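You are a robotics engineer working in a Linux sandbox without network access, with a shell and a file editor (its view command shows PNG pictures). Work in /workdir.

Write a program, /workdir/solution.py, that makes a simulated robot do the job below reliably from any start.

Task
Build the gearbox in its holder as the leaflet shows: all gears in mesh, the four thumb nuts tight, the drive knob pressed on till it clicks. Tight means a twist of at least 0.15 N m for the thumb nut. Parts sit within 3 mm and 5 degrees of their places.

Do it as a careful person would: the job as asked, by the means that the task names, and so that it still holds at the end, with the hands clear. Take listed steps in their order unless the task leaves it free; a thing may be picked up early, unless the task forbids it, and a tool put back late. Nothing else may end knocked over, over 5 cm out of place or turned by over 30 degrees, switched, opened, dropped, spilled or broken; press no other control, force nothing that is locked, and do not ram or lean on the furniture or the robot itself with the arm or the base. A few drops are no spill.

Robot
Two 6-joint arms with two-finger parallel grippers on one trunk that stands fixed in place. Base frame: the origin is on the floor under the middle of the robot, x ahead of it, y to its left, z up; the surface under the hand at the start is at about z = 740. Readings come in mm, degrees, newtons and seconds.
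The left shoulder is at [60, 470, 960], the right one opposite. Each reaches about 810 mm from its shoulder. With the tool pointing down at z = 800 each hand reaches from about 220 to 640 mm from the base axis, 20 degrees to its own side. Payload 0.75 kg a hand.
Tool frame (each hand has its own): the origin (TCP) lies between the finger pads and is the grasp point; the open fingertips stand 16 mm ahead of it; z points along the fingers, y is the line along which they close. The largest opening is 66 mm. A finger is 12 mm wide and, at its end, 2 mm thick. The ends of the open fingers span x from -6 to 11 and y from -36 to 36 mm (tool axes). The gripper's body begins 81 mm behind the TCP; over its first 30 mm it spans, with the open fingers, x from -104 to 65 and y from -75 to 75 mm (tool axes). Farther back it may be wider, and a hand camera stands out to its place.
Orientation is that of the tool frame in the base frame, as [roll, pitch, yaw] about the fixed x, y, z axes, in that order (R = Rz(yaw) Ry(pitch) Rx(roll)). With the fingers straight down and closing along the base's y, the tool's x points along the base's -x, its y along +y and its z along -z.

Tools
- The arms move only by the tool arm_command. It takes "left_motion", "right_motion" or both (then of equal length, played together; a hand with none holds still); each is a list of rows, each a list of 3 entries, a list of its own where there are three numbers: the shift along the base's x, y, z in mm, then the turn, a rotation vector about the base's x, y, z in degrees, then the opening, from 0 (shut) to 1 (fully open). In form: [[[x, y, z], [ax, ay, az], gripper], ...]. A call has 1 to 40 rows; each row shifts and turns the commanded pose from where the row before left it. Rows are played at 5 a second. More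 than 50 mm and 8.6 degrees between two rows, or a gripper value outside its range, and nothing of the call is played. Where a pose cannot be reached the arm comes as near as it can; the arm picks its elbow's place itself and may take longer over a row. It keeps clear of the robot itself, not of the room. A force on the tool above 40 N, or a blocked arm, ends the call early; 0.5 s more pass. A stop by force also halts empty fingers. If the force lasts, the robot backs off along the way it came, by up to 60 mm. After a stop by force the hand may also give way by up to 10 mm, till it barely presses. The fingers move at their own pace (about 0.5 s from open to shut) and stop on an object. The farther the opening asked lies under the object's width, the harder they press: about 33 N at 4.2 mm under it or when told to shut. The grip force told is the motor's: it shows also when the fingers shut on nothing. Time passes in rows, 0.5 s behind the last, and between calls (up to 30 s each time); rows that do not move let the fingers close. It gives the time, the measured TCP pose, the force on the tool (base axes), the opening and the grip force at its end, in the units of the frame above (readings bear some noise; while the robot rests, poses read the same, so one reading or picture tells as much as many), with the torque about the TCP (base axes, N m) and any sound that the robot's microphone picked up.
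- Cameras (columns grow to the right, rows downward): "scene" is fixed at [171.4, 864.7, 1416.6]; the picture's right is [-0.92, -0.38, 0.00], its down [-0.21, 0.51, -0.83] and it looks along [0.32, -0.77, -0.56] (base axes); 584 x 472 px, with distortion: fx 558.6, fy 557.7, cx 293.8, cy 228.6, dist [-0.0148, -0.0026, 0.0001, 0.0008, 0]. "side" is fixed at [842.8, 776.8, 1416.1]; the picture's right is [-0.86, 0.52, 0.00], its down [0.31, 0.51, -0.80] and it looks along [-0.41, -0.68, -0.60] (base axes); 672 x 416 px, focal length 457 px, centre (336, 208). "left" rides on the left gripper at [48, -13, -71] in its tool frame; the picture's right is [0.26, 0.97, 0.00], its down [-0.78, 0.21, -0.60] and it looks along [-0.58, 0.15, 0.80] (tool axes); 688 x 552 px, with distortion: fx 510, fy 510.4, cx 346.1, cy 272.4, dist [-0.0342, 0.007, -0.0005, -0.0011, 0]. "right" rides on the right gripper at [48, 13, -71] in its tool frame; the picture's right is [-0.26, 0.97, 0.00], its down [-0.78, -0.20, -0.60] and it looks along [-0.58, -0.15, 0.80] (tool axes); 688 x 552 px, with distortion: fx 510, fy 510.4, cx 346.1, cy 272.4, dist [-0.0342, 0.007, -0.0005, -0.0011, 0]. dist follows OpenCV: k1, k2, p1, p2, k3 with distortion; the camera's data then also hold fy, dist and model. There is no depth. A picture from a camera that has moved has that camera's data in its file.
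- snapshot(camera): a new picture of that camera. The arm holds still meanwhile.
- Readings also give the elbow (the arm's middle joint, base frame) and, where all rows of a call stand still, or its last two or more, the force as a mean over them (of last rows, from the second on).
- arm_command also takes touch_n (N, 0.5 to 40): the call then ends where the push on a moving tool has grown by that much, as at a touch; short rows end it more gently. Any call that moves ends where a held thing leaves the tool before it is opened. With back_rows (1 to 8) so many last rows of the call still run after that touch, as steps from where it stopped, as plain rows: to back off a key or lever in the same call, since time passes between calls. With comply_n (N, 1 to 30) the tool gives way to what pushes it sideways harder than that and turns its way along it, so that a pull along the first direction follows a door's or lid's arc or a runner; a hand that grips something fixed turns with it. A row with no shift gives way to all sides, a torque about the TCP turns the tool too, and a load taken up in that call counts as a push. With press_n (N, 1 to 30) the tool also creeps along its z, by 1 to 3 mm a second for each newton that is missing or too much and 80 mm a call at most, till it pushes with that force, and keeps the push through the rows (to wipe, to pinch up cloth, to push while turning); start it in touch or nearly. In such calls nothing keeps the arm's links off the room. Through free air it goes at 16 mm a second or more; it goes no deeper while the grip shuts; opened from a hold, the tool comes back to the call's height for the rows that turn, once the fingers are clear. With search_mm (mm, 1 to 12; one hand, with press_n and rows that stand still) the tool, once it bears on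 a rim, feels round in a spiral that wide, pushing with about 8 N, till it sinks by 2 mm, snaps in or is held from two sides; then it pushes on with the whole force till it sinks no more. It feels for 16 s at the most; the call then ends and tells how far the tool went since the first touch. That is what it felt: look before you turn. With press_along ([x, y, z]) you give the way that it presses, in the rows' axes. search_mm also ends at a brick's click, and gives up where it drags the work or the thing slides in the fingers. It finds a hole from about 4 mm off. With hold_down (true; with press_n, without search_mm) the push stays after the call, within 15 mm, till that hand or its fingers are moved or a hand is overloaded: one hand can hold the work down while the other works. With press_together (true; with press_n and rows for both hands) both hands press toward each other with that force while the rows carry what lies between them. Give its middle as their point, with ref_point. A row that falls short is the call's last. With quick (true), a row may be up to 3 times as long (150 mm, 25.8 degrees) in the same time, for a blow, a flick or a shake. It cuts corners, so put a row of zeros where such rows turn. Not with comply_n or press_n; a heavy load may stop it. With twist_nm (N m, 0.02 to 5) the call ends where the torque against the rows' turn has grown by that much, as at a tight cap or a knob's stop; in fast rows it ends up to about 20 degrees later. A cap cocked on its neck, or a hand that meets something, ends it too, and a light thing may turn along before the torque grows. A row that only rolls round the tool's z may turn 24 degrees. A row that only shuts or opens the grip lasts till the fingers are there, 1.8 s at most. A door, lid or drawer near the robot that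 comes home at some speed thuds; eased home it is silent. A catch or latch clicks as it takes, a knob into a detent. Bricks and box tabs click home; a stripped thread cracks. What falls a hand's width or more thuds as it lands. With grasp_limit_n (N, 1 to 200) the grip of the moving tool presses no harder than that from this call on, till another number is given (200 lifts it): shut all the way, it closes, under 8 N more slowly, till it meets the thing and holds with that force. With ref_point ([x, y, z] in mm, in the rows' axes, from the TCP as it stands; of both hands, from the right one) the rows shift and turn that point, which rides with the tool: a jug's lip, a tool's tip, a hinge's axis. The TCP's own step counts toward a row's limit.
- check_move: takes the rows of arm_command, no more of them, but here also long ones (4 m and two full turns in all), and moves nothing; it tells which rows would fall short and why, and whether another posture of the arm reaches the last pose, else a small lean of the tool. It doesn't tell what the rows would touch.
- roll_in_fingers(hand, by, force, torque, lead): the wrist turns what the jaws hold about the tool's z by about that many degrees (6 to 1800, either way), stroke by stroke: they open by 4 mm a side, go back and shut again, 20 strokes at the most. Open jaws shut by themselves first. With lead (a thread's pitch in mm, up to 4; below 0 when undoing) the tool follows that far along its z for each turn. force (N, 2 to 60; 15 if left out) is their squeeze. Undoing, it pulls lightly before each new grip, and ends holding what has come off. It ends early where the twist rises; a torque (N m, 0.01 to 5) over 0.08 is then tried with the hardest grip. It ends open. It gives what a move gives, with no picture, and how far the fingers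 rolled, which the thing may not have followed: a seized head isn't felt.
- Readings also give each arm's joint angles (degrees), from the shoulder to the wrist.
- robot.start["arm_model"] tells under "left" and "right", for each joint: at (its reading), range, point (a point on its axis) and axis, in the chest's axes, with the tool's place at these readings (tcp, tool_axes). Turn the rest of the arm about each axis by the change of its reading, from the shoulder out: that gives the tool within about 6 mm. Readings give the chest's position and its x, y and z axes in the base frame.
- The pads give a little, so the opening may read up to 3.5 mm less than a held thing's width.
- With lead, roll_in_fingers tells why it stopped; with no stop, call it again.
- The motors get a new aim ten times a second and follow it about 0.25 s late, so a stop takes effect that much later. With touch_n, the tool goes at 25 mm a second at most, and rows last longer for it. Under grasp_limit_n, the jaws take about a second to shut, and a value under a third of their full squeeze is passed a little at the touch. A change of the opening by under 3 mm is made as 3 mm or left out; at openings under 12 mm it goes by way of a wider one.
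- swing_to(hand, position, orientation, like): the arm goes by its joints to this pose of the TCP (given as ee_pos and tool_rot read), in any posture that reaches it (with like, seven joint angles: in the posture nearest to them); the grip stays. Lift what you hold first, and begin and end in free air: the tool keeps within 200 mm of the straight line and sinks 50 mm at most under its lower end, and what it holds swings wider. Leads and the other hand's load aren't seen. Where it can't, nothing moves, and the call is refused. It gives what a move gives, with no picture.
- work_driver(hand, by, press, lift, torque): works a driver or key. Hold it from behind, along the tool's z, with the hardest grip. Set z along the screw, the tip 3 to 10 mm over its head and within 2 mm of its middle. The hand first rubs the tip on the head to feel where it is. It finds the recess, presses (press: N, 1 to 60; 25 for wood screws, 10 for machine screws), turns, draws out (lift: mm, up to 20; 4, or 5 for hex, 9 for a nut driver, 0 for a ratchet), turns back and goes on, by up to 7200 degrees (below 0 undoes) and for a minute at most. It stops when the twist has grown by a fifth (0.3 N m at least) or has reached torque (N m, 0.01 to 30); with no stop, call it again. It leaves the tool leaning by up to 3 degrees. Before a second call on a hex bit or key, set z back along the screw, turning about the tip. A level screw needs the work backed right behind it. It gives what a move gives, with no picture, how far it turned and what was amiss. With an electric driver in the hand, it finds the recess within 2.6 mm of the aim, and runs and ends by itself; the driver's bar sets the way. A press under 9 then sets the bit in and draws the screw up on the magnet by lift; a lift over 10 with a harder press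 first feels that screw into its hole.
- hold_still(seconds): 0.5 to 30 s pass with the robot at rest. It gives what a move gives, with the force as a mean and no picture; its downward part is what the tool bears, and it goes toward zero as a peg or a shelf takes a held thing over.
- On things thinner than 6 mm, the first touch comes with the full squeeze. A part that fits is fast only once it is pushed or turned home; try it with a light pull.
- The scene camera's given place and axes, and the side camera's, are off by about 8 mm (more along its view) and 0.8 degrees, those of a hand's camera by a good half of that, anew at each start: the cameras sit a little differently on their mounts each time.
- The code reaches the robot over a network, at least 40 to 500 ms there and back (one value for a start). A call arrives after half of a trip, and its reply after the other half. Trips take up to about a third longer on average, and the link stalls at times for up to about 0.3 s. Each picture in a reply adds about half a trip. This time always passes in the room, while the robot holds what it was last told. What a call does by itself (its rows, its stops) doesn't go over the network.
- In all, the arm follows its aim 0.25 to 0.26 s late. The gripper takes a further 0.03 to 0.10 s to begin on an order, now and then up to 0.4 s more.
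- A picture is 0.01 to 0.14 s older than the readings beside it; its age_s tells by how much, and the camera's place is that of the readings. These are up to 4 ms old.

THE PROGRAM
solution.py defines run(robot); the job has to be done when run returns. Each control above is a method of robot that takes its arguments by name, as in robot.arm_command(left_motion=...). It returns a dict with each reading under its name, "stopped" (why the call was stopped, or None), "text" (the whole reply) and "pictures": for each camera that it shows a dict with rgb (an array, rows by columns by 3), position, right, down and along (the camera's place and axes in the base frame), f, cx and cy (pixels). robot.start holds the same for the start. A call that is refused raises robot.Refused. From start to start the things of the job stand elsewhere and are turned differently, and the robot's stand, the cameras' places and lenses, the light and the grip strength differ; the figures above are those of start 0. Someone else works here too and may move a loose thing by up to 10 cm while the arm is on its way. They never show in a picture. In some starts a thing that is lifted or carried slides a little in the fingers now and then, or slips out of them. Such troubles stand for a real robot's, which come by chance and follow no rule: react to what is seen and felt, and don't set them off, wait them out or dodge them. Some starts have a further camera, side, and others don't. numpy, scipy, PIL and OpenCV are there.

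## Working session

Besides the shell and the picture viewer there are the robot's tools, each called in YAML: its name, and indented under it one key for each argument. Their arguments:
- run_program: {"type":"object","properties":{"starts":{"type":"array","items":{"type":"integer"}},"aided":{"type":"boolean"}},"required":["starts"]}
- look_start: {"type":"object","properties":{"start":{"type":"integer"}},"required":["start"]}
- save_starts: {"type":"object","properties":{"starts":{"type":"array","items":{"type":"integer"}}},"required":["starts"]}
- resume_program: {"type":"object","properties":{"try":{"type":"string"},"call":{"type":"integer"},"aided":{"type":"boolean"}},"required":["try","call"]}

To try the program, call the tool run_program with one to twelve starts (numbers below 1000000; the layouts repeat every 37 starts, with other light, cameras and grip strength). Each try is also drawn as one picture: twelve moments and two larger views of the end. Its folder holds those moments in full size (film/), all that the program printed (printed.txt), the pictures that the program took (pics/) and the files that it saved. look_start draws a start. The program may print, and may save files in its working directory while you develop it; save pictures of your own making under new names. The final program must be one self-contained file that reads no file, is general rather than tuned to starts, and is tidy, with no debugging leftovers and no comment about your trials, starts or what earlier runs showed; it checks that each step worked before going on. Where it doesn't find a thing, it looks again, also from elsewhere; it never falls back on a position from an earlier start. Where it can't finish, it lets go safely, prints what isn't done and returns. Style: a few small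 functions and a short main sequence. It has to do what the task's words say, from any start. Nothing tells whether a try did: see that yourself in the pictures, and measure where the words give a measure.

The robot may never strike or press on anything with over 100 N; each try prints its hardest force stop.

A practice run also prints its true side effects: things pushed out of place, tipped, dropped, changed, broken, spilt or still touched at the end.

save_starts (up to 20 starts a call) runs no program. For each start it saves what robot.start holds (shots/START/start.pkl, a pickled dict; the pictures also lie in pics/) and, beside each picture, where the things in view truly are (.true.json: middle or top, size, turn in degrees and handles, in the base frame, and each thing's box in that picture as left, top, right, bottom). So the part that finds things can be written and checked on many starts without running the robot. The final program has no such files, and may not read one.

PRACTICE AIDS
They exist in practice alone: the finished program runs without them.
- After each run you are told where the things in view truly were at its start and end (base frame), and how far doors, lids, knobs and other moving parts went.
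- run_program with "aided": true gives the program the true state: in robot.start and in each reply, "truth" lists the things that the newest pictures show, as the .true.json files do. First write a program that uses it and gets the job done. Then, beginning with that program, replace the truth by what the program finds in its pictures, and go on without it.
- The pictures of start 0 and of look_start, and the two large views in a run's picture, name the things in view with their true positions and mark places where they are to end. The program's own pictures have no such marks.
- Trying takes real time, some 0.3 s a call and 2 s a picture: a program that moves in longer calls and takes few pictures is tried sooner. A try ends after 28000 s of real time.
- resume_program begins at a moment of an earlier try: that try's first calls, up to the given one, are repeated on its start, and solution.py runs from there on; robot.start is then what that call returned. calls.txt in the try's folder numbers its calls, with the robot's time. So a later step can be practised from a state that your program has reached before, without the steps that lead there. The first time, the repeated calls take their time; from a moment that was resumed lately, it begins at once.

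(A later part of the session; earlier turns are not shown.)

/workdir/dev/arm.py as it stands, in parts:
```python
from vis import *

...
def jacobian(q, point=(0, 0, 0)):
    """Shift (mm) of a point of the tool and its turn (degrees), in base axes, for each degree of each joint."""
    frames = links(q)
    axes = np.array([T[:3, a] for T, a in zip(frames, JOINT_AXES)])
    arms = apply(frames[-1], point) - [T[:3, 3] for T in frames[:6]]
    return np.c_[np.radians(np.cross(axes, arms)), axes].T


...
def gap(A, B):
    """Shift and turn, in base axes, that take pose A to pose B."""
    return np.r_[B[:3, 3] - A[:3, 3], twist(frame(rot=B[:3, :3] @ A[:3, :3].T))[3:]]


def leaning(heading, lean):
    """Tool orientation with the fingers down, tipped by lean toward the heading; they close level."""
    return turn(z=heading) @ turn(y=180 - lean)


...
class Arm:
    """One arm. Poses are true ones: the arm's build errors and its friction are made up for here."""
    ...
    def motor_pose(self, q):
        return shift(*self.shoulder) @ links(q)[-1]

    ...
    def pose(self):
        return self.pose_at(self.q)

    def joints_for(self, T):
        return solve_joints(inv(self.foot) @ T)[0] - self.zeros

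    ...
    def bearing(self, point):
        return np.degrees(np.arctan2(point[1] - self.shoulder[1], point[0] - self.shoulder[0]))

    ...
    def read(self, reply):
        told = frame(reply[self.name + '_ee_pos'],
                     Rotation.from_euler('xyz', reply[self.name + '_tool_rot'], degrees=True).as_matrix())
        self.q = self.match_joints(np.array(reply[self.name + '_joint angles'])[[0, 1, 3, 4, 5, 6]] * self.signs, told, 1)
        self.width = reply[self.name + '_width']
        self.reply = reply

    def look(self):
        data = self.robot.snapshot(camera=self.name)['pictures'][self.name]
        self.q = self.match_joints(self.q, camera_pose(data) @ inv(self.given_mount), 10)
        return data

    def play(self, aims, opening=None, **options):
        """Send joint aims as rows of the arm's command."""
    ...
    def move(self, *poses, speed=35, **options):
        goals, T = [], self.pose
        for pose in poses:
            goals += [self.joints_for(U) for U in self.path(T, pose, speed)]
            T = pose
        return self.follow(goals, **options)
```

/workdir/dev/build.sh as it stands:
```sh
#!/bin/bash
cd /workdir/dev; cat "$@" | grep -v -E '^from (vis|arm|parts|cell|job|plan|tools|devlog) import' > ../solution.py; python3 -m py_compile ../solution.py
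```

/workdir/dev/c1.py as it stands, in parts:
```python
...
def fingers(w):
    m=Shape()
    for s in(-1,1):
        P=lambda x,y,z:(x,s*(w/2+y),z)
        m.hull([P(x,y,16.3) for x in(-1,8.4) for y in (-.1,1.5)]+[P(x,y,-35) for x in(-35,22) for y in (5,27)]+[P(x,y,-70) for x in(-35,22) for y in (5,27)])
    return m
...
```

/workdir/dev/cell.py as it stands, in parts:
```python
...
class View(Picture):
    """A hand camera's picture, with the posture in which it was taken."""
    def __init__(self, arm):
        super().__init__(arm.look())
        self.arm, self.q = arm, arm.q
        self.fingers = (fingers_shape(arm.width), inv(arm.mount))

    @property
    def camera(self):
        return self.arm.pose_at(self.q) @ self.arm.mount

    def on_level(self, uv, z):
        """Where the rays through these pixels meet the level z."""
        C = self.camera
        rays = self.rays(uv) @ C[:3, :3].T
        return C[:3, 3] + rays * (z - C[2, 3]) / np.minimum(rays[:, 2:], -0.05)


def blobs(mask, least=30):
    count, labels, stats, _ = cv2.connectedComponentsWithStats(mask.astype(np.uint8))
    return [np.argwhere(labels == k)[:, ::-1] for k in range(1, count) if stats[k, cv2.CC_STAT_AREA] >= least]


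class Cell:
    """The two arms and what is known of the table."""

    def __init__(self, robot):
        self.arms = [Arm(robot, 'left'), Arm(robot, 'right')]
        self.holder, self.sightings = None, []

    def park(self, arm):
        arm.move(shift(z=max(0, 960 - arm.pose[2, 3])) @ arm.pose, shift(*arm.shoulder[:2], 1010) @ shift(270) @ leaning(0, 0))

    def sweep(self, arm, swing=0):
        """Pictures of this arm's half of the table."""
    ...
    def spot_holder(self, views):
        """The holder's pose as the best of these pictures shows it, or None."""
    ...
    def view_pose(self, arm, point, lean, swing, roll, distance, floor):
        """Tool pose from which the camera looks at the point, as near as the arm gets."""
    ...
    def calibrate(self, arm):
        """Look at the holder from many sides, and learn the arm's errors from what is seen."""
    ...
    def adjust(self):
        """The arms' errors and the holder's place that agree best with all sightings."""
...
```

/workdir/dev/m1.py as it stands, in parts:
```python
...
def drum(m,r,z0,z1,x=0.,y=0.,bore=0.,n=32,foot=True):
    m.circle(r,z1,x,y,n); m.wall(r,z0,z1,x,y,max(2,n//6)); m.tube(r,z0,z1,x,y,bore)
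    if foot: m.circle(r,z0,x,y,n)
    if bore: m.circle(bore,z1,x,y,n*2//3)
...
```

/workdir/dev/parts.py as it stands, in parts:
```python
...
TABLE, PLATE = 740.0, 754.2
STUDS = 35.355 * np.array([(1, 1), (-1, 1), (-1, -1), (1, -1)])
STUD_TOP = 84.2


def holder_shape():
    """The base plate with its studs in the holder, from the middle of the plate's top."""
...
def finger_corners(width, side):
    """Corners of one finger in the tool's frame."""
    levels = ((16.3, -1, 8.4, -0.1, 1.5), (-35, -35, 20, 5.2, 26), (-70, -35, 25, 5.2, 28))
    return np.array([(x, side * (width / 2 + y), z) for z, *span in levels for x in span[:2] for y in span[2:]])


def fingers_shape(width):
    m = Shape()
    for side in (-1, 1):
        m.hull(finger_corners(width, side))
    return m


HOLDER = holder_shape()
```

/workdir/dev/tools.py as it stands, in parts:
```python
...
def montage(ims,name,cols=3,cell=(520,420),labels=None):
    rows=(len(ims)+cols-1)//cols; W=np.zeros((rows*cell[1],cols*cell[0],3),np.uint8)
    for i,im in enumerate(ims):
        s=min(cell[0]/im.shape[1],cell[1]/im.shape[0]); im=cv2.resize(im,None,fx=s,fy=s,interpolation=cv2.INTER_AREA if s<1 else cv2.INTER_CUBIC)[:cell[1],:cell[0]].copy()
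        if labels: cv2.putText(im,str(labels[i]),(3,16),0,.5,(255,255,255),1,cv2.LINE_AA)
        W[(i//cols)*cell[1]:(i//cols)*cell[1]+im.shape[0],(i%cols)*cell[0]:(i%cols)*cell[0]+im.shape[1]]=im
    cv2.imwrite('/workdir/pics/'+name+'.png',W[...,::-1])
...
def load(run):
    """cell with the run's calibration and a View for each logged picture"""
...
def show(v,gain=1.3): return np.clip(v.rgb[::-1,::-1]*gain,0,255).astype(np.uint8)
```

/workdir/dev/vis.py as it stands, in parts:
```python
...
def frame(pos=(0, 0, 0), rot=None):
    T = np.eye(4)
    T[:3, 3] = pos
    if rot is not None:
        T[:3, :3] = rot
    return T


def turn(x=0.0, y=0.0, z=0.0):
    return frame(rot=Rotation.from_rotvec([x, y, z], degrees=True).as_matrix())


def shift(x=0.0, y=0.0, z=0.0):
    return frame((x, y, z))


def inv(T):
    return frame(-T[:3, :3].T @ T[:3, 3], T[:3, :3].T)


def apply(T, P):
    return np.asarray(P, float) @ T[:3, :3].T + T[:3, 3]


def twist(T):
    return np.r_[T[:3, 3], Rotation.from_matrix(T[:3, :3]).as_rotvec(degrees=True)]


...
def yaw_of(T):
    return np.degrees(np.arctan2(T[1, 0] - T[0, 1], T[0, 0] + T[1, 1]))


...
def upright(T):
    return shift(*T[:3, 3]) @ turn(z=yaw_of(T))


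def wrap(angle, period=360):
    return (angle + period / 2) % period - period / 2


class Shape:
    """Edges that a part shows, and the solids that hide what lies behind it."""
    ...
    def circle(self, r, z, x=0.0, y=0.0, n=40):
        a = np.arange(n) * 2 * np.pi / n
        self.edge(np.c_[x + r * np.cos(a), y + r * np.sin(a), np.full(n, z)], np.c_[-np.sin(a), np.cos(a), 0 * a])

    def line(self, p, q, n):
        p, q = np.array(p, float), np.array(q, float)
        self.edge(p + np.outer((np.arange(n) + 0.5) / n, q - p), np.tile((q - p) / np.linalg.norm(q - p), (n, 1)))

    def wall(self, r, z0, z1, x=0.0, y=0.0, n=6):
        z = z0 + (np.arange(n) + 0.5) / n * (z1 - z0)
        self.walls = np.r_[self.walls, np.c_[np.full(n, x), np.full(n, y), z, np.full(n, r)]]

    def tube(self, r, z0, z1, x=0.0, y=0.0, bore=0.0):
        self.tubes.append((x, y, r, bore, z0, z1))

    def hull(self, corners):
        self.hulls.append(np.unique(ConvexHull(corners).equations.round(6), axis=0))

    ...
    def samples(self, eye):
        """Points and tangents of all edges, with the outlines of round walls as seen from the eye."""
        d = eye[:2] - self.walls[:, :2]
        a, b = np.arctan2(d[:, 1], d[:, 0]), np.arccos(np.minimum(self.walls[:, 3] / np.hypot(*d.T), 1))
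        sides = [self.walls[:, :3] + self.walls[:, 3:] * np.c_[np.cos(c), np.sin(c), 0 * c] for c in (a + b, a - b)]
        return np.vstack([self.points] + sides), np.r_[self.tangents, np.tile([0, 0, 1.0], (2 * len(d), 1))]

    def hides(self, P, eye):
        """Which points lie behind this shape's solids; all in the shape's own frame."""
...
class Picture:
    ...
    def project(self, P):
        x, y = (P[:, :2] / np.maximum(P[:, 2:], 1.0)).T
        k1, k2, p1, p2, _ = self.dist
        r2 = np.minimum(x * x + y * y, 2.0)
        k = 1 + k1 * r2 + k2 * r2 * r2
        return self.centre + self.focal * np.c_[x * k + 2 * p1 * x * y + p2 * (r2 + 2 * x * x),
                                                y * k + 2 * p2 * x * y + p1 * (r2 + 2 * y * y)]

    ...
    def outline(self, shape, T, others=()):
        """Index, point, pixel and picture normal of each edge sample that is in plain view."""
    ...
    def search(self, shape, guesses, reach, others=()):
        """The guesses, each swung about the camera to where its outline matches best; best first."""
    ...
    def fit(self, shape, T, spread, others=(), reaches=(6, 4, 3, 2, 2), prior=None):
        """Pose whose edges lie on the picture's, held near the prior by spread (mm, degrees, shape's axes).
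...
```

```bash
cd /workdir/dev; python3 - <<'E'
s=open('vis.py').read()
s=s.replace('''    def hull(self, corners):''','''    def drum(self, r, z0, z1, x=0.0, y=0.0, bore=0.0, n=32):
        self.circle(r, z1, x, y, n)
        self.circle(r, z0, x, y, n)
        self.wall(r, z0, z1, x, y, n // 6)
        self.tube(r, z0, z1, x, y, bore)
        if bore:
            self.circle(bore, z1, x, y, n * 2 // 3)

    def pin(self, z0, z1, x=0.0, y=0.0):
        """A steel pin with a chamfered top."""
        self.drum(3.9, z0, z1 - 1.4, x, y, n=12)
        self.wall(3.9, z0, z1 - 1.4, x, y, 8)
        self.circle(2.65, z1, x, y, 12)
        self.tube(2.65, z1 - 1.6, z1, x, y)

    def gear(self, height):
        """Twelve teeth with pointed ends, one of them along x."""
        self.tube(9.5, 0, height)
        lo, hi = 1.4, height - 1.4
        for k in range(12):
            T = turn(z=30 * k)
            self.hull(apply(T, [(r, s * w, z) for r, w in ((9, 1.6), (11.8, 1.6), (13.6, 0.55)) for s in (-1, 1) for z in (lo, hi)]))
            for s in (-1, 1):
                self.line(*apply(T, [(13.6, 0.55 * s, lo), (13.6, 0.55 * s, hi)]), 3)
                self.line(*apply(T, [(10, 0.95 * s, height), (12, 0.95 * s, height)]), 2)
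                for z in (lo, hi):
                    self.line(*apply(T, [(11.8, 1.6 * s, z), (13.6, 0.55 * s, z)]), 1)
                    self.line(*apply(T, [(10, 1.6 * s, z), (11.8, 1.6 * s, z)]), 1)

    def hull(self, corners):''')
open('vis.py','w').write(s)
s=open('parts.py').read()
s=s.replace("HOLDER = holder_shape()\n",'''def carrier_shape(disc):
    m = Shape()
    m.drum(28.9, disc - 7.1, disc, n=60)
    for x, y in PINS:
        m.pin(disc, disc + 19.55, x, y)
    return m


def output_shape():
    m = carrier_shape(26.15)
    m.drum(12, 0, 9)
    m.tube(15, 9, 19)
    return m


def middle_shape():
    m = carrier_shape(28.8)
    m.gear(12.5)
    m.tube(7, 12.5, 21.7)
    return m


def planet_shape():
    m = Shape()
    m.gear(12.1)
    m.drum(7.47, 12.1, 21.1, bore=4.12)
    return m


def sun_shape():
    m = Shape()
    m.gear(12.9)
    m.drum(6.9, 12.9, 22.7)
    m.pin(22.7, 52.5)
    return m


def housing_shape(height, bore):
    m = Shape()
    m.drum(44, 0, height, n=80)
    m.tubes[0] = (0, 0, 44, bore, 0, height)
    for x, y in STUDS:
        m.drum(6.97, 0, height, x, y, 3.29, 24)
    return m


def ring_shape():
    m = housing_shape(29.5, 38.7)
    m.circle(38.7, 0, n=60)
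    for k in range(36):
        for s in (-1, 1):
            m.line(*apply(turn(z=10 * k), [(35, 0.62 * s, 29.5), (38.5, 1.7 * s, 29.5)]), 2)
    return m


def cover_shape():
    m = housing_shape(15.8, 0)
    m.drum(15.95, 15.8, 25.8, bore=11.95, n=40)
    m.circle(5.9, 19.2, n=20)
    return m


def bearing_shape():
    m = Shape()
    m.drum(10.97, 0, 7, bore=4.34)
    m.circle(9.41, 7)
    m.circle(6.03, 7, n=24)
    return m


def nut_shape():
    m = Shape()
    m.drum(11.03, 5.1, 14.6, bore=3.23, n=40)
    m.drum(8.2, 0, 5.1, n=24)
    return m


def knob_shape():
    m = Shape()
    m.drum(23, 10, 22, n=60)
    m.drum(9, 0, 10)
    return m


class Part:
    """One kind of part, upright, from the middle of its foot.

    colour: limits of hue, saturation and brightness (the table's is 1). period: the turn after which it looks
    the same, 0 if round. posts: upright cylinders (x, y, radius, top) that hold it, the first being where it is gripped.
    grip: the width between the pads, and the height of the fingertips."""

    def __init__(self, name, count, shape, colour, period, posts, grip, foot=TABLE):
        self.name, self.count, self.shape, self.colour, self.period, self.foot = name, count, shape, colour, period, foot
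        self.posts, (self.width, self.tips) = np.array(posts, float), grip
        self.radius, self.height = (np.hypot(*self.posts[:, :2].T) + self.posts[:, 2]).max(), self.posts[:, 3].max()

    def yaws(self, step):
        return np.arange(0, self.period or 1, step)


HOLDER = holder_shape()
ORANGE = (14, 29, 0.63, 1, 0.5, 9)
OUTPUT = Part('output carrier', 1, output_shape(), ORANGE, 120, [(0, 0, 29, 26.2)] + [(x, y, 3.9, 45.7) for x, y in PINS], (57.8, 18))
MIDDLE = Part('middle carrier', 1, middle_shape(), (208, 236, 0.5, 1, 0.3, 9), 120,
              [(0, 0, 29, 28.8)] + [(x, y, 3.9, 48.4) for x, y in PINS], (57.8, 20.5))
RING = Part('ring gear', 2, ring_shape(), (-30, 330, 0, 0.27, 0.36, 1.3), 90,
            [(0, 0, 44, 29.5)] + [(x, y, 7, 29.5) for x, y in STUDS], (9.4, 19))
PLANET = Part('planet gear', 6, planet_shape(), (41, 60, 0.7, 1, 0.3, 9), 30, [(0, 0, 7.5, 21.1), (0, 0, 13.6, 12.1)], (15, 13.6))
SUN = Part('sun gear', 1, sun_shape(), (-15, 13, 0.62, 1, 0.2, 9), 30, [(0, 0, 3.9, 52.5), (0, 0, 7, 22.7), (0, 0, 13.6, 13)], (7.8, 30))
COVER = Part('cover', 1, cover_shape(), (155, 195, 0.45, 1, 0.15, 9), 90,
             [(0, 0, 16, 25.8), (0, 0, 44, 15.8)] + [(x, y, 7, 15.8) for x, y in STUDS], (31.9, 17.3))
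BEARING = Part('ball bearing', 1, bearing_shape(), (208, 240, 0.33, 1, 0.3, 9), 0, [(0, 0, 11, 7)], (22, 2), TABLE + 16)
NUT = Part('thumb nut', 4, nut_shape(), (-30, 330, 0, 0.5, 0, 0.5), 0, [(0, 0, 11, 14.6)], (22, 5))
KNOB = Part('drive knob', 1, knob_shape(), ORANGE, 0, [(0, 0, 23, 22)], (46, 11))
PARTS = (OUTPUT, MIDDLE, RING, PLANET, SUN, COVER, BEARING, NUT, KNOB)
''').replace("STUD_TOP = 84.2","STUD_TOP = 84.2\nPINS = 24 * np.array([(1, 0), (-0.5, 0.866), (-0.5, -0.866)])")
open('parts.py','w').write(s)
s=open('cell.py').read()
s=s.replace('''

def blobs(''','''
    def mask(self, colour):
        """The pixels of this colour, leaving out the hand's own fingers."""
        if self.hsv is None:
            self.hsv = cv2.cvtColor(self.smooth / 255, cv2.COLOR_RGB2HSV)
            self.hsv[..., 0] = (self.hsv[..., 0] + 30) % 360 - 30
            wood = cv2.inRange(self.hsv, (24, 0.35, 0.15), (42, 0.68, 1)) > 0
            self.hsv[..., 2] /= np.percentile(self.hsv[wood, 2], 60) if wood.any() else 0.6
        return (cv2.inRange(self.hsv, colour[0::2], colour[1::2]) > 0) & self.clear

    def match(self, shape, guesses, reach, spread, others=()):
        """Best fit near these poses (base frame): the pose, the share of edge matched, and the share in view."""
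        C = inv(self.camera)
        others = [self.fingers] + [(other, C @ T) for other, T in others]
        starts = self.search(shape, [C @ T for T in guesses], reach, others)[:3]
        fits = [self.fit(shape, T, spread, others, (5, 3, 2, 2), prior=C @ self.settle(inv(C) @ T, guesses[0])) for _, T in starts]
        if not fits:
            return guesses[0], 0.0, 0.0
        T, share, _ = max(fits, key=lambda fit: fit[1])
        eye = inv(T)[:3, 3]
        return inv(C) @ T, share, len(self.outline(shape, T, others)[0]) / (~shape.hides(shape.samples(eye)[0], eye)).sum()

    def settle(self, T, like):
        """T moved along its line of sight to the height of the other pose, and tilted as that is."""
        eye = self.camera[:3, 3]
        place = eye + (T[:3, 3] - eye) * (like[2, 3] - eye[2]) / (T[2, 3] - eye[2])
        return frame(place, (like @ turn(z=yaw_of(inv(like) @ T)))[:3, :3])

    def spot(self, part, known=()):
        """Share of matched edge and pose of each such part that stands on the table here, away from the known places."""
        found, wood = [], self.mask(WOOD)
        mask = cv2.morphologyEx(self.mask(part.colour).astype(np.uint8), cv2.MORPH_CLOSE, np.ones((3, 3)))
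        for pixels in blobs(cv2.morphologyEx(mask, cv2.MORPH_OPEN, np.ones((2, 2)))):
            points = self.on_level(pixels, part.foot + 0.7 * part.posts[0, 3] * (part is not SUN) + 10 * (part is SUN))
            (x, y), radius = cv2.minEnclosingCircle(points[:, :2].astype(np.float32))
            if not 0.6 * part.radius < radius < 1.25 * part.radius + 12 or not within_reach(x, y) or \\
                    any(np.hypot(x - T[0, 3], y - T[1, 3]) < part.radius for T in known):
                continue
            around = Shape()
            around.circle(max(part.radius, 26 * (part is BEARING)) + 18, TABLE, x, y)
            uv = self.project(apply(inv(self.camera), around.points)).astype(int).clip(0, self.size - 1)
            if wood[uv[:, 1], uv[:, 0]].mean() < 0.3:
                continue
            guesses = [shift(x, y, part.foot) @ turn(z=a) for a in part.yaws(max(part.period / 18, 5))]
            T, share, seen = self.match(part.shape, guesses, 8 + part.radius / 3, STANDING)
            if share > 0.6 and seen > 0.7 and abs(T[2, 3] - part.foot) < 5:
                found.append((share * seen, upright(T)))
        return found


def within_reach(x, y):
    return x > 150 and np.hypot(x - 60, abs(y) - 470) < 800


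def blobs(''')
s=s.replace('''        self.fingers = (fingers_shape(arm.width), inv(arm.mount))
''','''        self.fingers, self.hsv = (fingers_shape(arm.width), inv(arm.mount)), None
        hidden = np.zeros(self.rgb.shape[:2], np.uint8)
        for side in (-1, 1):
            corners = finger_corners(arm.width, side)
            corners[8:] = (corners[4:8] + corners[8:]) / 2
            cv2.fillConvexPoly(hidden, cv2.convexHull(self.project(apply(inv(arm.mount), corners)).astype(np.int32)), 1)
        self.clear = cv2.dilate(hidden, np.ones((9, 9))) == 0
''')
s=s.replace("SWEEP =","STANDING = (10, 10, 1.0, 0.2, 0.2, 10)\nWOOD = (24, 42, 0.35, 0.75, 0.3, 9)\nSWEEP =")
open('cell.py','w').write(s)
E
cat > s1.py <<'E'
from tools import *
from cell import *
import sys,time
for run in sys.argv[1:]:
    c,V,D=load(run); V=[v for v in V if v.tag=='sweep']; t0=time.time()
    for part in PARTS:
        F=[(round(s,2),i,T) for i,v in enumerate(V) for s,T in v.spot(part)]; G=[]
        for s,i,T in sorted(F,key=lambda f:-f[0]):
            for g in G:
                if np.linalg.norm(g[0][2][:2,3]-T[:2,3])<15: g.append((s,i,T)); break
            else: G.append([(s,i,T)])
        print(part.name,*[f'{g[0][2][:3,3].round().astype(int)}{[float(x[0]) for x in g]}' for g in G])
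    print(time.time()-t0)
    if run==sys.argv[1]: montage([show(v)*v.clear[::-1,::-1,None]+(~v.clear[::-1,::-1,None])*show(v,4) for v in (V[6],V[15])],'a',2,(688,552))
E
python3 s1.py 011_start0 011_start21
```

```text
output carrier [517 428 739][0.91, 0.9, 0.58]
middle carrier [524 273 740][0.92, 0.78, 0.76, 0.66]
ring gear [653 384 739][0.93] [413 352 739][0.91, 0.81]
planet gear [353  66 740][0.93, 0.87, 0.87, 0.86, 0.84] [354 -17 740][0.91, 0.9] [406  45 740][0.9, 0.88, 0.86, 0.79, 0.72, 0.64] [ 599 -174  740][0.9, 0.83] [ 505 -281  740][0.88, 0.87, 0.87, 0.87, 0.87] [ 535 -428  740][0.87, 0.87, 0.85, 0.85]
sun gear [545 -71 740][0.89, 0.86]
cover [ 647 -388  739][0.92]
ball bearing [ 343 -317  756][0.92, 0.84, 0.77]
thumb nut [406 270 740][0.98, 0.92, 0.89] [ 414 -300  740][0.98, 0.96, 0.93, 0.93, 0.69] [432 127 740][0.97, 0.87, 0.82] [427 -81 740][0.97, 0.92, 0.82, 0.81, 0.79] [ 744 -566  740][0.64] [ 743 -551  740][0.64, 0.6, 0.6] [ 343 -316  740][0.62]
drive knob
15.871130228042603
output carrier [296 150 740][0.91, 0.85, 0.83, 0.72]
middle carrier [553 219 740][0.88, 0.8]
ring gear [318 317 740][0.82, 0.7] [562 321 739][0.73]
planet gear [ 366 -254  740][0.91, 0.8] [617 -84 740][0.89, 0.84, 0.84] [ 437 -444  740][0.88] [ 271 -116  740][0.88, 0.86, 0.85] [ 437 -176  740][0.87, 0.87, 0.86, 0.86] [ 283 -244  740][0.84, 0.72, 0.7, 0.68]
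sun gear [310   0 740][0.84, 0.82, 0.58]
cover [ 576 -322  739][0.79, 0.78]
ball bearing [ 289 -320  756][0.88, 0.83]
thumb nut [452 157 740][0.98, 0.97] [ 299 -186  740][0.98, 0.98, 0.96, 0.81] [ 385 -163  740][0.98, 0.97, 0.94] [568 145 740][0.97, 0.89] [520 295 740][0.57]
drive knob [ 546 -146  741][0.81]
14.485526084899902
```

View /workdir/pics/a.png

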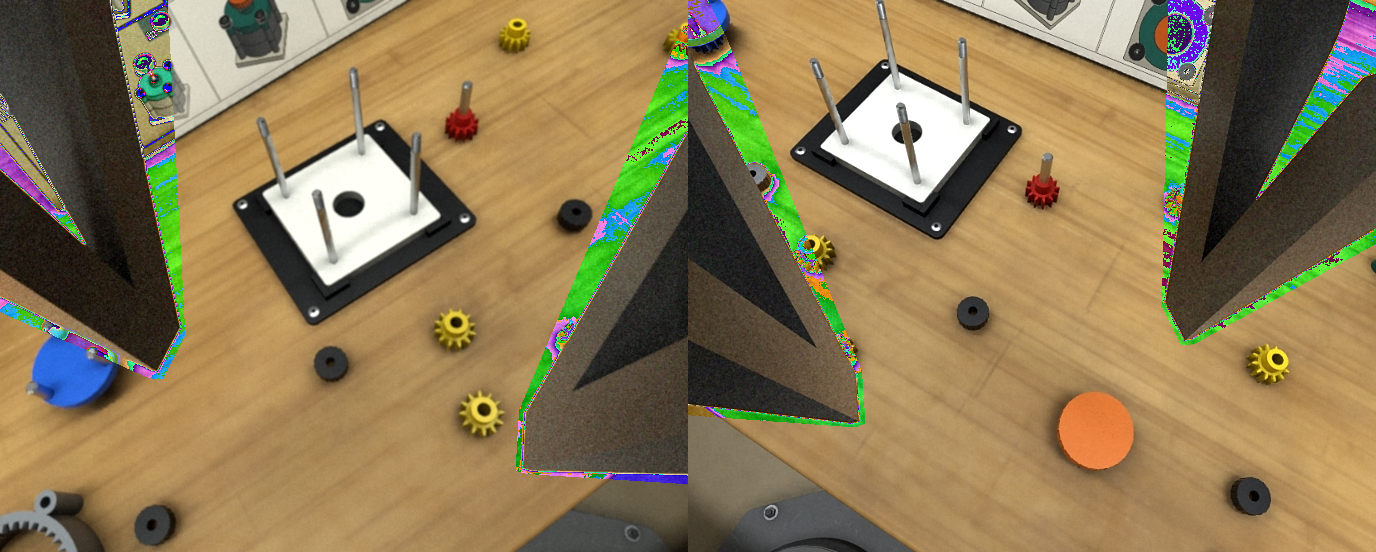

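```bash
cd /workdir/dev; cat > f8.py <<'E'
from tools import *
from arm import *
out=pickle.load(open('../runs/008_start4/fric.pkl','rb'))
for h,sg in(('left',np.array([-1,1,1,-1,1,-1])),('right',np.ones(6))):
    X=[];Y=[]
    for qc,rd in out:
        q=np.array(rd[h+'_joint angles'])[[0,1,3,4,5,6]]*sg; J=jacobian(q)
        tau=np.degrees(J[:3].T@np.array(rd[h+'_contact_force']))/1000+J[3:].T@np.array(rd[h+'_moment'])
        X.append(qc[h]-q); Y.append(tau)
    X=np.array(X);Y=np.array(Y)
    for j in range(6):
        p=np.polyfit(X[:,j],Y[:,j],1); print(h,j,'kp Nm/rad',round(np.degrees(p[0]),1),'res',np.std(Y[:,j]-np.polyval(p,X[:,j])).round(2),'range',np.percentile(X[:,j],[5,95]),np.percentile(Y[:,j],[5,95]))
E
python3 f8.py
```

```text
left 0 kp Nm/rad -70.6 res 0.31 range [-0.7  -0.28] [-0.52  0.57]
left 1 kp Nm/rad -19.0 res 0.52 range [-1.77  0.94] [-0.87  1.3 ]
left 2 kp Nm/rad -156.2 res 1.12 range [-1.19  0.15] [-2.75  2.49]
left 3 kp Nm/rad -15.2 res 0.11 range [1.33 2.  ] [-0.19  0.19]
left 4 kp Nm/rad 113.4 res 0.82 range [-1.03  0.45] [-1.88  1.56]
left 5 kp Nm/rad -6.7 res 0.03 range [-2.04 -1.54] [-0.05  0.06]
right 0 kp Nm/rad -54.6 res 0.34 range [0.06 0.59] [-0.63  0.6 ]
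right 1 kp Nm/rad -12.4 res 0.35 range [-1.76  0.66] [-0.08  1.08]
right 2 kp Nm/rad -222.1 res 1.15 range [-0.94 -0.1 ] [-2.22  2.55]
right 3 kp Nm/rad -4.1 res 0.08 range [-1.79 -0.98] [-0.13  0.14]
right 4 kp Nm/rad 155.8 res 0.73 range [-0.34  0.5 ] [-1.39  1.4 ]
right 5 kp Nm/rad -0.9 res 0.03 range [0.76 1.8 ] [-0.03  0.05]
```

```bash
cd /workdir/dev; head -5 ../runs/011_start0/calls.txt | cut -c1-200; python3 - <<'E'
s=open('parts.py').read()
s=s.replace("levels = ((16.3, -1, 8.4, -0.1, 1.5), (-35, -35, 20, 5.2, 26), (-70, -35, 25, 5.2, 28))","levels = ((16.3, -1, 8.4, -0.1, 1.5), (-18, -23.4, 14.7, 3.5, 17.3), (-35, -30, 18, 5.2, 26), (-70, -32, 25, 5.2, 28))")
s=s.replace('''def carrier_shape''','''def skin(corners):
    """Points about 5 mm apart on the faces of a solid, given as four corners for each of its levels."""
    rings = np.array(corners, float).reshape(-1, 4, 3)[:, [0, 1, 3, 2]]
    faces = [rings[0]] + [(a[k - 1], a[k], b[k], b[k - 1]) for a, b in zip(rings, rings[1:]) for k in range(4)]
    points = []
    for a, b, c, d in faces:
        for u in np.linspace(0, 1, int(np.linalg.norm(c - d) / 5) + 2):
            points.append(np.linspace(a + u * (b - a), d + u * (c - d), int(np.linalg.norm(d - a) / 5) + 2))
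    return np.vstack(points)


FINGER_SKIN = skin(finger_corners(0, 1))
BODY_SKIN = np.vstack([skin([(x, y, z) for z in (front, front - 20) for x in (x0, x1) for y in (-half, half)])
                       for x0, x1, half, front in ((-40, 30, 77, -70), (30, 68, 28, -66), (-104, -40, 30, -85))])


def hand_skin(*openings):
    return np.vstack([BODY_SKIN] + [(FINGER_SKIN + (0, w / 2, 0)) * (1, side, 1) for w in openings for side in (-1, 1)])


def clearance(points, posts):
    """How near the points come to upright cylinders (x, y, radius, top)."""
    posts = posts[(posts[:, :2] + posts[:, 2:3] + 20 > points[:, :2].min(0)).all(1) &
                  (posts[:, :2] - posts[:, 2:3] - 20 < points[:, :2].max(0)).all(1)]
    points = points[points[:, 2] < posts[:, 3].max(initial=0) + 20]
    side = np.hypot(points[:, :1] - posts[:, 0], points[:, 1:2] - posts[:, 1]) - posts[:, 2]
    return np.maximum(side, points[:, 2:] - posts[:, 3]).min(initial=20)


def carrier_shape''')
s=s.replace('''        return np.arange(0, self.period or 1, step)
''','''        return np.arange(0, self.period or 1, step)

    def copies(self):
        """The turns that leave the part as it is."""
        return [turn(z=a) for a in np.arange(0, 360, self.period or 10)]

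    def grips(self, lean):
        """Poses of the tool, from the part, in which it can be gripped at this lean."""
        lowest = 3.3 * np.cos(np.radians(lean)) + 5.2 * np.sin(np.radians(lean))
        tool = shift(z=self.tips + lowest) @ leaning(0, lean) @ shift(*-PAD)
        if self is RING:
            return [turn(z=a) @ shift(39.3) @ turn(z=b) @ tool for a in (-15, -5, 5, 15) for b in (-90, 90)]
        return [turn(z=a) @ tool for a in self.yaws(10)]

    def posts_at(self, T):
        tops = apply(T, np.c_[self.posts[:, :2], self.posts[:, 3]])
        return np.c_[tops[:, :2], self.posts[:, 2], tops[:, 2]]
''').replace("STUD_TOP = 84.2","STUD_TOP = 84.2\nPAD = np.array([3.2, 0, 13])").replace("(57.8, 20.5)","(57.8, 22.7)").replace("(57.8, 18)","(57.8, 18.5)")
s=s.replace("from vis import *","from arm import *")
open('parts.py','w').write(s)
s=open('cell.py').read()
s=s.replace("corners[8:] = (corners[4:8] + corners[8:]) / 2","corners[12:] = (corners[8:12] + corners[12:]) / 2")
s=s.replace("self.holder, self.sightings = None, []","self.holder, self.sightings, self.things, self.stand = None, [], [], None")
s=s.replace('''class Cell:''','''class Thing:
    """A part as last seen: on the table, or built in."""

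    def __init__(self, part, pose):
        self.part, self.pose, self.built = part, pose, False


class Cell:''')
s+='''
    def note(self, views):
        """Add the parts that these pictures show and that are not known yet."""
        for part in PARTS:
            missing = part.count - sum(thing.part is part for thing in self.things)
            found = [find for view in views for find in view.spot(part, [thing.pose for thing in self.things])] if missing else []
            for merit, T in sorted(found, key=lambda find: -find[0]):
                if missing and merit > 0.68 and self.is_free(T[:2, 3], part.radius / 2):
                    self.things.append(Thing(part, T))
                    missing -= 1
        if self.stand is None:
            self.stand = next((thing.pose[:2, 3] for thing in self.things if thing.part is BEARING), None)
        return len(self.things) == sum(part.count for part in PARTS)

    def is_free(self, place, radius):
        return np.abs(apply(inv(self.holder), (*place, PLATE))[:2]).max() > 50 + radius and \\
            all(np.linalg.norm(place - thing.pose[:2, 3]) > radius + 0.8 * thing.part.radius for thing in self.things)

    def posts(self, but=None):
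        """All that stands up from the table, as upright cylinders; of the gearbox only what is narrow."""
        posts = [(*apply(self.holder, (x, y, 0))[:2], 3, PLATE + STUD_TOP) for x, y in STUDS]
        posts += [(*apply(self.holder, (x, y, 0))[:2], 29, PLATE) for x in (-30, 30) for y in (-30, 30)]
        if self.stand is not None and (but is None or but.part is not BEARING):
            posts += [(*self.stand, 35, TABLE + 6), (*self.stand, 7, TABLE + 23)]
        for thing in self.things:
            if thing is not but:
                posts += [post for post in thing.part.posts_at(thing.pose) if not thing.built or post[2] < 12 or post[3] > PLATE + 80]
        return np.array(posts)

    def watch(self, arm, point, distance=190, swing=0, lean=0):
        """A picture of the point from above, with the hand clear of everything."""
        T, posts = self.view_pose(arm, point, lean, swing, 0, distance, TABLE + 70), self.posts()
        while clearance(apply(T, hand_skin(66)), posts) < 18:
            T = self.view_pose(arm, point, lean, swing, 0, distance, T[2, 3] + 10)
        self.travel(arm, T, opening=66)
        return View(arm)

    def travel(self, arm, T, hang=20, **options):
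        """Go up, over and down to the pose; hang is how far the fingers or their load reach below the tool."""
        high = PLATE + STUD_TOP + 15 + hang
        A = arm.pose
        if np.linalg.norm(A[:2, 3] - T[:2, 3]) < 3 and np.linalg.norm(gap(A, T)[3:]) < 5:
            return arm.move(T, **options)
        if A[2, 3] < high - 3:
            arm.move(shift(z=high - A[2, 3]) @ A, speed=25, rest=0)
        return arm.move(*[shift(z=high - T[2, 3]) @ T][:int(T[2, 3] < high - 3)], T, **options)
'''
open('cell.py','w').write(s)
E
cat > plan.py <<'E'
from cell import *

LEANS = (0, 8, 15, 20, 25, 30, 35, 40)
STRETCH = 592


def rate(arm, T, hand, posts):
    """Merit of a tool pose: clear of the posts, well within reach, and with the wrist little twisted."""
    stretch = max(arm.stretch(T), arm.stretch(shift(z=max(0, PLATE + 125 - T[2, 3])) @ T))
    off = abs(wrap(yaw_of(T @ turn(y=-180)) - arm.bearing(T[:3, 3])))
    if stretch > STRETCH or off > 100:
        return -np.inf
    room = clearance(apply(T, hand), posts)
    return -np.inf if room < 1 else -24 / min(room, 14) - max(stretch - 570, 0) / 15 - (off / 60) ** 2


def best_pose(arm, poses, hand, posts):
    return max(((rate(arm, T, hand, posts), T) for T in poses), key=lambda pair: pair[0])


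def choose_grip(cell, arm, thing, goals):
    """Merit, tool pose for taking the thing, and the pose in which the thing is then set down."""
    part, posts = thing.part, cell.posts(thing)
    wide, narrow = (hand_skin(part.width, min(part.width + more, 66)) for more in (14, 7))
    own = part.posts[np.hypot(*part.posts[:, :2].T) > 1]
    best = (-np.inf, None, None)
    for lean in LEANS:
        for grip in part.grips(lean):
            if part is RING and clearance(apply(grip, wide), own) < 3:
                continue
            put, place = best_pose(arm, [goal @ copy @ grip for goal in goals for copy in part.copies()], narrow, posts)
            if put - lean / 12 > best[0]:
                take, pick = best_pose(arm, [thing.pose @ copy @ grip for copy in part.copies()], wide, posts)
                if take + put - lean / 12 > best[0]:
                    best = (take + put - lean / 12, pick, place @ inv(pick) @ thing.pose)
    return best
E
cat > devlog.py <<'E'
import pickle, time, os
LOG, TAG, CALLS, TRACE = [], [''], [0], []
_look = Arm.look
def _logged(self):
    d = _look(self)
    LOG.append(dict(tag=TAG[0], cam=self.name, pic=d, q=self.q.copy(), width=self.width, time=self.reply.get('time'), call=CALLS[0]))
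    return d
Arm.look = _logged
np.set_printoptions(suppress=True, precision=2, linewidth=170)
class Counted:
    def __init__(self, robot): self._r = robot
    def __getattr__(self, k):
        v = getattr(self._r, k)
        if k in ('start', 'Refused'): return v
        def call(*a, **kw):
            CALLS[0] += 1
            r = v(*a, **kw)
            if k != 'snapshot': TRACE.append((CALLS[0], k, kw, {a: b for a, b in r.items() if a not in ('pictures', 'truth')}))
            return r
        return call
def state(c):
    return pickle.dumps(dict(holder=c.holder, stand=c.stand, things=[(t.part.name, t.pose, t.built) for t in c.things], calls=CALLS[0],
        arms=[{k: v for k, v in a.__dict__.items() if k != 'robot'} for a in c.arms], extra=getattr(c, 'extra', None)))
MARKS = {}
def mark(c, name):
    MARKS[name] = state(c); print(f'== {name}: call {CALLS[0]} t {max(a.reply["time"] for a in c.arms):.0f}', flush=True)
    pickle.dump(MARKS, open('marks.pkl', 'wb'))
def restore(robot, run, name):
    s = pickle.loads(pickle.load(open(f'/workdir/runs/{run}/marks.pkl', 'rb'))[name])
    c = Cell.__new__(Cell); c.holder, c.stand, c.sightings, c.things, c.arms, c.extra = s['holder'], s['stand'], [], [], [], s['extra']
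    for n, T, b in s['things']:
        c.things.append(Thing(next(p for p in PARTS if p.name == n), T)); c.things[-1].built = b
    for d in s['arms']:
        a = Arm.__new__(Arm); a.__dict__.update(d); a.robot = robot; c.arms.append(a)
    CALLS[0] = s['calls']
    return c
def dump(c, **more):
    pickle.dump(dict(log=LOG, trace=TRACE, holder=c.holder, cal={a.name: a.errors for a in c.arms}, **more), open('log.pkl', 'wb'))
E
cat > exp11.py <<'E'
def run(robot):
    robot=Counted(robot); c=Cell(robot)
    try:
        for a in c.arms: c.park(a)
        TAG[0]='sweep'
        views=[v for a in c.arms for v in c.sweep(a)]
        c.holder=c.spot_holder(views)
        TAG[0]='holder'
        for a in c.arms: print(c.calibrate(a), len(c.sightings), twist(c.holder), a.reply['time'])
        print(np.linalg.norm(c.adjust(),axis=1))
        print(c.note(views)); print(*[(t.part.name,t.pose[:3,3].round().astype(int).tolist()) for t in c.things])
        mark(c,'survey')
        K=[]
        for v in views:
            for px in blobs(v.mask(ORANGE),800):
                p=v.on_level(px,760).mean(0)
                if c.is_free(p[:2],10) and p[0]<690: K.append((len(px),p))
        p=max(K,key=lambda k:k[0])[1]-(0,0,10); print('knob',p); a=c.arms[int(p[1]<0)]; TAG[0]='drive knob'
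        for lean,swing,d in[(-10,0,190),(5,30,190),(25,-20,200),(38,10,230)]: c.watch(a,p,d,swing,lean); LOG[-1]['truth']=dict(centre=p,size=[46],yaw=0,foot_top_z=[740])
        c.park(a); a=c.arms[0]
        if c.holder[1,3]<30:
          for x in (140,180,220,260):
            T=shift(x,230,900)@leaning(-60,0); d=gap(a.motor_pose(a.aim),T)
            print(x,robot.check_move(left_motion=[[d[:3].tolist(),d[3:].tolist(),1]]+[[[0,0,-10],[0,0,0],1]]*14)['text'][:600])
        spots=[np.array([x,y]) for x in range(420,560,20) for y in range(100,330,20) if c.is_free(np.array([x,y]),75)]
        p=max(spots,key=lambda p:np.hypot(p[0]-60,p[1]-470)); T=shift(*p,740+19)@leaning(a.bearing(p),25); print('press at',p)
        c.travel(a,shift(z=15)@T,opening=15); mark(c,'press'); P=[]
        for z in list(range(10,-32,-3))+list(range(-26,12,4)):
            a.play(2*[a.joints_for(shift(z=z)@T)]); B=turn(z=a.q[0])[:3,:3]
            print(z,B.T@gap(T,a.pose)[:3],a.aim-a.q,B.T@a.reply['left_contact_force'],B.T@a.reply['left_moment'],a.reply['stopped'])
            if z in(10,-14,-29): TAG[0]='press'; a.look()
        c.park(a); mark(c,'end')
    finally: dump(c)
E
./build.sh vis.py arm.py parts.py cell.py plan.py devlog.py exp11.py
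```

```text
1 4.0 s arm_command
2 6.5 s arm_command
3 8.8 s arm_command
4 8.9 s snapshot
5 11.2 s arm_command
```

run_program:
  starts: [6,12]

```text
start 6: the program crashed; ended at 188 s after 102 calls; force stops 0; side effects: none; picture: runs/014_start6/film.png
truly, at the start (base frame, mm): output carrier middle [396.0, 133.0, 763.0], turned 60.0 degrees; middle carrier middle [562.0, -127.0, 764.0], turned -45.0 degrees; sun gear middle [543.0, 192.0, 766.0], turned -41.0 degrees; ring gear middle [432.0, 262.0, 755.0], turned 85.0 degrees; planet gear middle [575.0, -273.0, 750.0], turned 47.0 degrees; planet gear middle [384.0, -14.0, 750.0], turned 78.0 degrees; planet gear middle [415.0, -324.0, 750.0], turned 77.0 degrees; ring gear middle [635.0, 311.0, 755.0], turned -171.0 degrees; planet gear middle [646.0, -138.0, 750.0], turned 125.0 degrees; planet gear middle [343.0, -344.0, 750.0], turned 75.0 degrees; planet gear middle [327.0, -18.0, 750.0], turned -99.0 degrees; gearbox cover middle [621.0, -366.0, 753.0], turned -108.0 degrees; ball bearing middle [396.0, -232.0, 759.0], turned -64.0 degrees; thumb nut middle [430.0, -65.0, 747.0], turned -21.0 degrees; thumb nut middle [467.0, 109.0, 747.0], turned -161.0 degrees; thumb nut middle [329.0, 41.0, 747.0], turned -78.0 degrees
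truly, at the end (base frame, mm): output carrier middle [396.0, 133.0, 763.0], turned 60.0 degrees; middle carrier middle [562.0, -127.0, 764.0], turned -45.0 degrees; sun gear middle [543.0, 192.0, 766.0], turned -41.0 degrees; ring gear middle [432.0, 262.0, 755.0], turned 85.0 degrees; planet gear middle [575.0, -273.0, 750.0], turned 47.0 degrees; planet gear middle [384.0, -14.0, 750.0], turned 78.0 degrees; planet gear middle [415.0, -324.0, 750.0], turned 77.0 degrees; ring gear middle [635.0, 311.0, 755.0], turned -171.0 degrees; planet gear middle [646.0, -138.0, 750.0], turned 125.0 degrees; planet gear middle [343.0, -344.0, 750.0], turned 75.0 degrees; planet gear middle [327.0, -18.0, 750.0], turned -99.0 degrees; gearbox cover middle [621.0, -366.0, 753.0], turned -108.0 degrees; ball bearing middle [396.0, -232.0, 759.0], turned -64.0 degrees; thumb nut middle [430.0, -65.0, 747.0], turned -21.0 degrees; thumb nut middle [467.0, 109.0, 747.0], turned -161.0 degrees; thumb nut middle [329.0, 41.0, 747.0], turned -78.0 degrees
True 11 [525.34  -7.86 754.2    0.     0.   179.32] 105.1
True 22 [527.43  -3.65 754.2    0.     0.   179.61] 152.1
[1.33 1.09 1.12 2.18 0.95 0.95 1.54 0.85 0.69 1.02 2.03 0.86 1.   0.51 0.62 1.14 3.25 2.   1.43 1.53 1.51 2.08]
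False
('output carrier', [395, 130, 739]) ('middle carrier', [559, -131, 740]) ('ring gear', [431, 260, 739]) ('ring gear', [634, 307, 740]) ('planet gear', [411, -326, 740]) ('planet gear', [381, -16, 740]) ('planet gear', [324, -20, 740]) ('planet gear', [338, -347, 740]) ('planet gear', [571, -277, 740]) ('planet gear', [643, -143, 740]) ('sun gear', [541, 188, 740]) ('cover', [616, -370, 739]) ('ball bearing', [392, -235, 756]) ('thumb nut', [326, 39, 740]) ('thumb nut', [426, -66, 740]) ('thumb nut', [457, -117, 740]) ('thumb nut', [464, 104, 740])
== survey: call 86 t 152
knob [ 496.08 -312.87  750.  ]
140 left hand would fall short: row 7, 8, 9, 10, 11, 12, 13, 14, 15 (row 7: the arm would meet the robot's body; short by 10.0 mm and 0.0 degrees; no clear posture reaches the last pose from here)
180 left hand would fall short: row 7, 8, 9, 10, 11, 12, 13, 14, 15 (row 7: the arm would meet the robot's body; short by 10.0 mm and 0.0 degrees; no clear posture reaches the last pose from here)
220 left hand would fall short: row 9, 10, 11, 12, 13, 14, 15 (row 9: the arm would meet the robot's body; short by 11.0 mm and 0.0 degrees; no clear posture reaches the last pose from here; it does with the tool turned by [-15.0, 26.0, 0.0] degrees about the base axes)
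260 every row is in reach
Traceback (most recent call last):
  File "solution.py", line 967, in run
    p=max(spots,key=lambda p:np.hypot(p[0]-60,p[1]-470)); T=shift(*p,740+19)@leaning(a.bearing(p),25); print('press at',p)
ValueError: max() iterable argument is empty

start 12: the program crashed; ended at 180 s after 98 calls; force stops 0; side effects: none; picture: runs/014_start12/film.png
truly, at the start (base frame, mm): output carrier middle [513.0, 438.0, 763.0], turned -53.0 degrees; middle carrier middle [548.0, 226.0, 764.0], turned 138.0 degrees; sun gear middle [678.0, 280.0, 766.0], turned -107.0 degrees; ring gear middle [352.0, 479.0, 755.0], turned 152.0 degrees; planet gear middle [542.0, -325.0, 750.0], turned -76.0 degrees; planet gear middle [400.0, 21.0, 750.0], turned 87.0 degrees; planet gear middle [333.0, -300.0, 750.0], turned -127.0 degrees; ring gear middle [422.0, 289.0, 755.0], turned 165.0 degrees; planet gear middle [375.0, -128.0, 750.0], turned 165.0 degrees; planet gear middle [349.0, 156.0, 750.0], turned -109.0 degrees; planet gear middle [345.0, -8.0, 750.0], turned -174.0 degrees; gearbox cover middle [524.0, -72.0, 753.0], turned -86.0 degrees; ball bearing middle [466.0, -243.0, 759.0], turned -107.0 degrees; thumb nut middle [608.0, 0.0, 747.0], turned 124.0 degrees; thumb nut middle [320.0, 356.0, 747.0], turned 56.0 degrees; thumb nut middle [318.0, 59.0, 747.0], turned 105.0 degrees
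truly, at the end (base frame, mm): output carrier middle [513.0, 438.0, 763.0], turned -53.0 degrees; middle carrier middle [548.0, 226.0, 764.0], turned 138.0 degrees; sun gear middle [678.0, 280.0, 766.0], turned -107.0 degrees; ring gear middle [352.0, 479.0, 755.0], turned 152.0 degrees; planet gear middle [542.0, -325.0, 750.0], turned -76.0 degrees; planet gear middle [400.0, 21.0, 750.0], turned 87.0 degrees; planet gear middle [333.0, -300.0, 750.0], turned -127.0 degrees; ring gear middle [422.0, 289.0, 755.0], turned 165.0 degrees; planet gear middle [375.0, -128.0, 750.0], turned 165.0 degrees; planet gear middle [349.0, 156.0, 750.0], turned -109.0 degrees; planet gear middle [345.0, -8.0, 750.0], turned -174.0 degrees; gearbox cover middle [524.0, -72.0, 753.0], turned -86.0 degrees; ball bearing middle [466.0, -243.0, 759.0], turned -107.0 degrees; thumb nut middle [608.0, 0.0, 747.0], turned 124.0 degrees; thumb nut middle [320.0, 356.0, 747.0], turned 56.0 degrees; thumb nut middle [318.0, 59.0, 747.0], turned 105.0 degrees
True 11 [532.32 106.86 754.2    0.     0.     0.67] 95.0
True 22 [530.12 102.82 754.2    0.     0.     0.3 ] 138.4
[2.15 2.19 0.6  1.16 1.18 1.48 1.01 1.77 0.58 1.01 0.75 1.41 1.01 1.62 1.15 1.6  0.86 1.11 1.28 1.64 1.21 0.81]
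False
('output carrier', [512, 441, 740]) ('middle carrier', [548, 230, 740]) ('ring gear', [421, 292, 740]) ('ring gear', [350, 481, 739]) ('planet gear', [345, -6, 740]) ('planet gear', [401, 23, 740]) ('planet gear', [348, 158, 740]) ('planet gear', [376, -126, 740]) ('planet gear', [544, -322, 740]) ('planet gear', [335, -298, 740]) ('sun gear', [676, 285, 740]) ('cover', [525, -69, 739]) ('ball bearing', [468, -241, 756]) ('thumb nut', [417, -49, 740]) ('thumb nut', [317, 358, 740]) ('thumb nut', [317, 59, 740]) ('thumb nut', [607, 3, 740])
== survey: call 86 t 138
knob [614.66 -74.05 750.  ]
Traceback (most recent call last):
  File "solution.py", line 967, in run
    p=max(spots,key=lambda p:np.hypot(p[0]-60,p[1]-470)); T=shift(*p,740+19)@leaning(a.bearing(p),25); print('press at',p)
ValueError: max() iterable argument is empty
```

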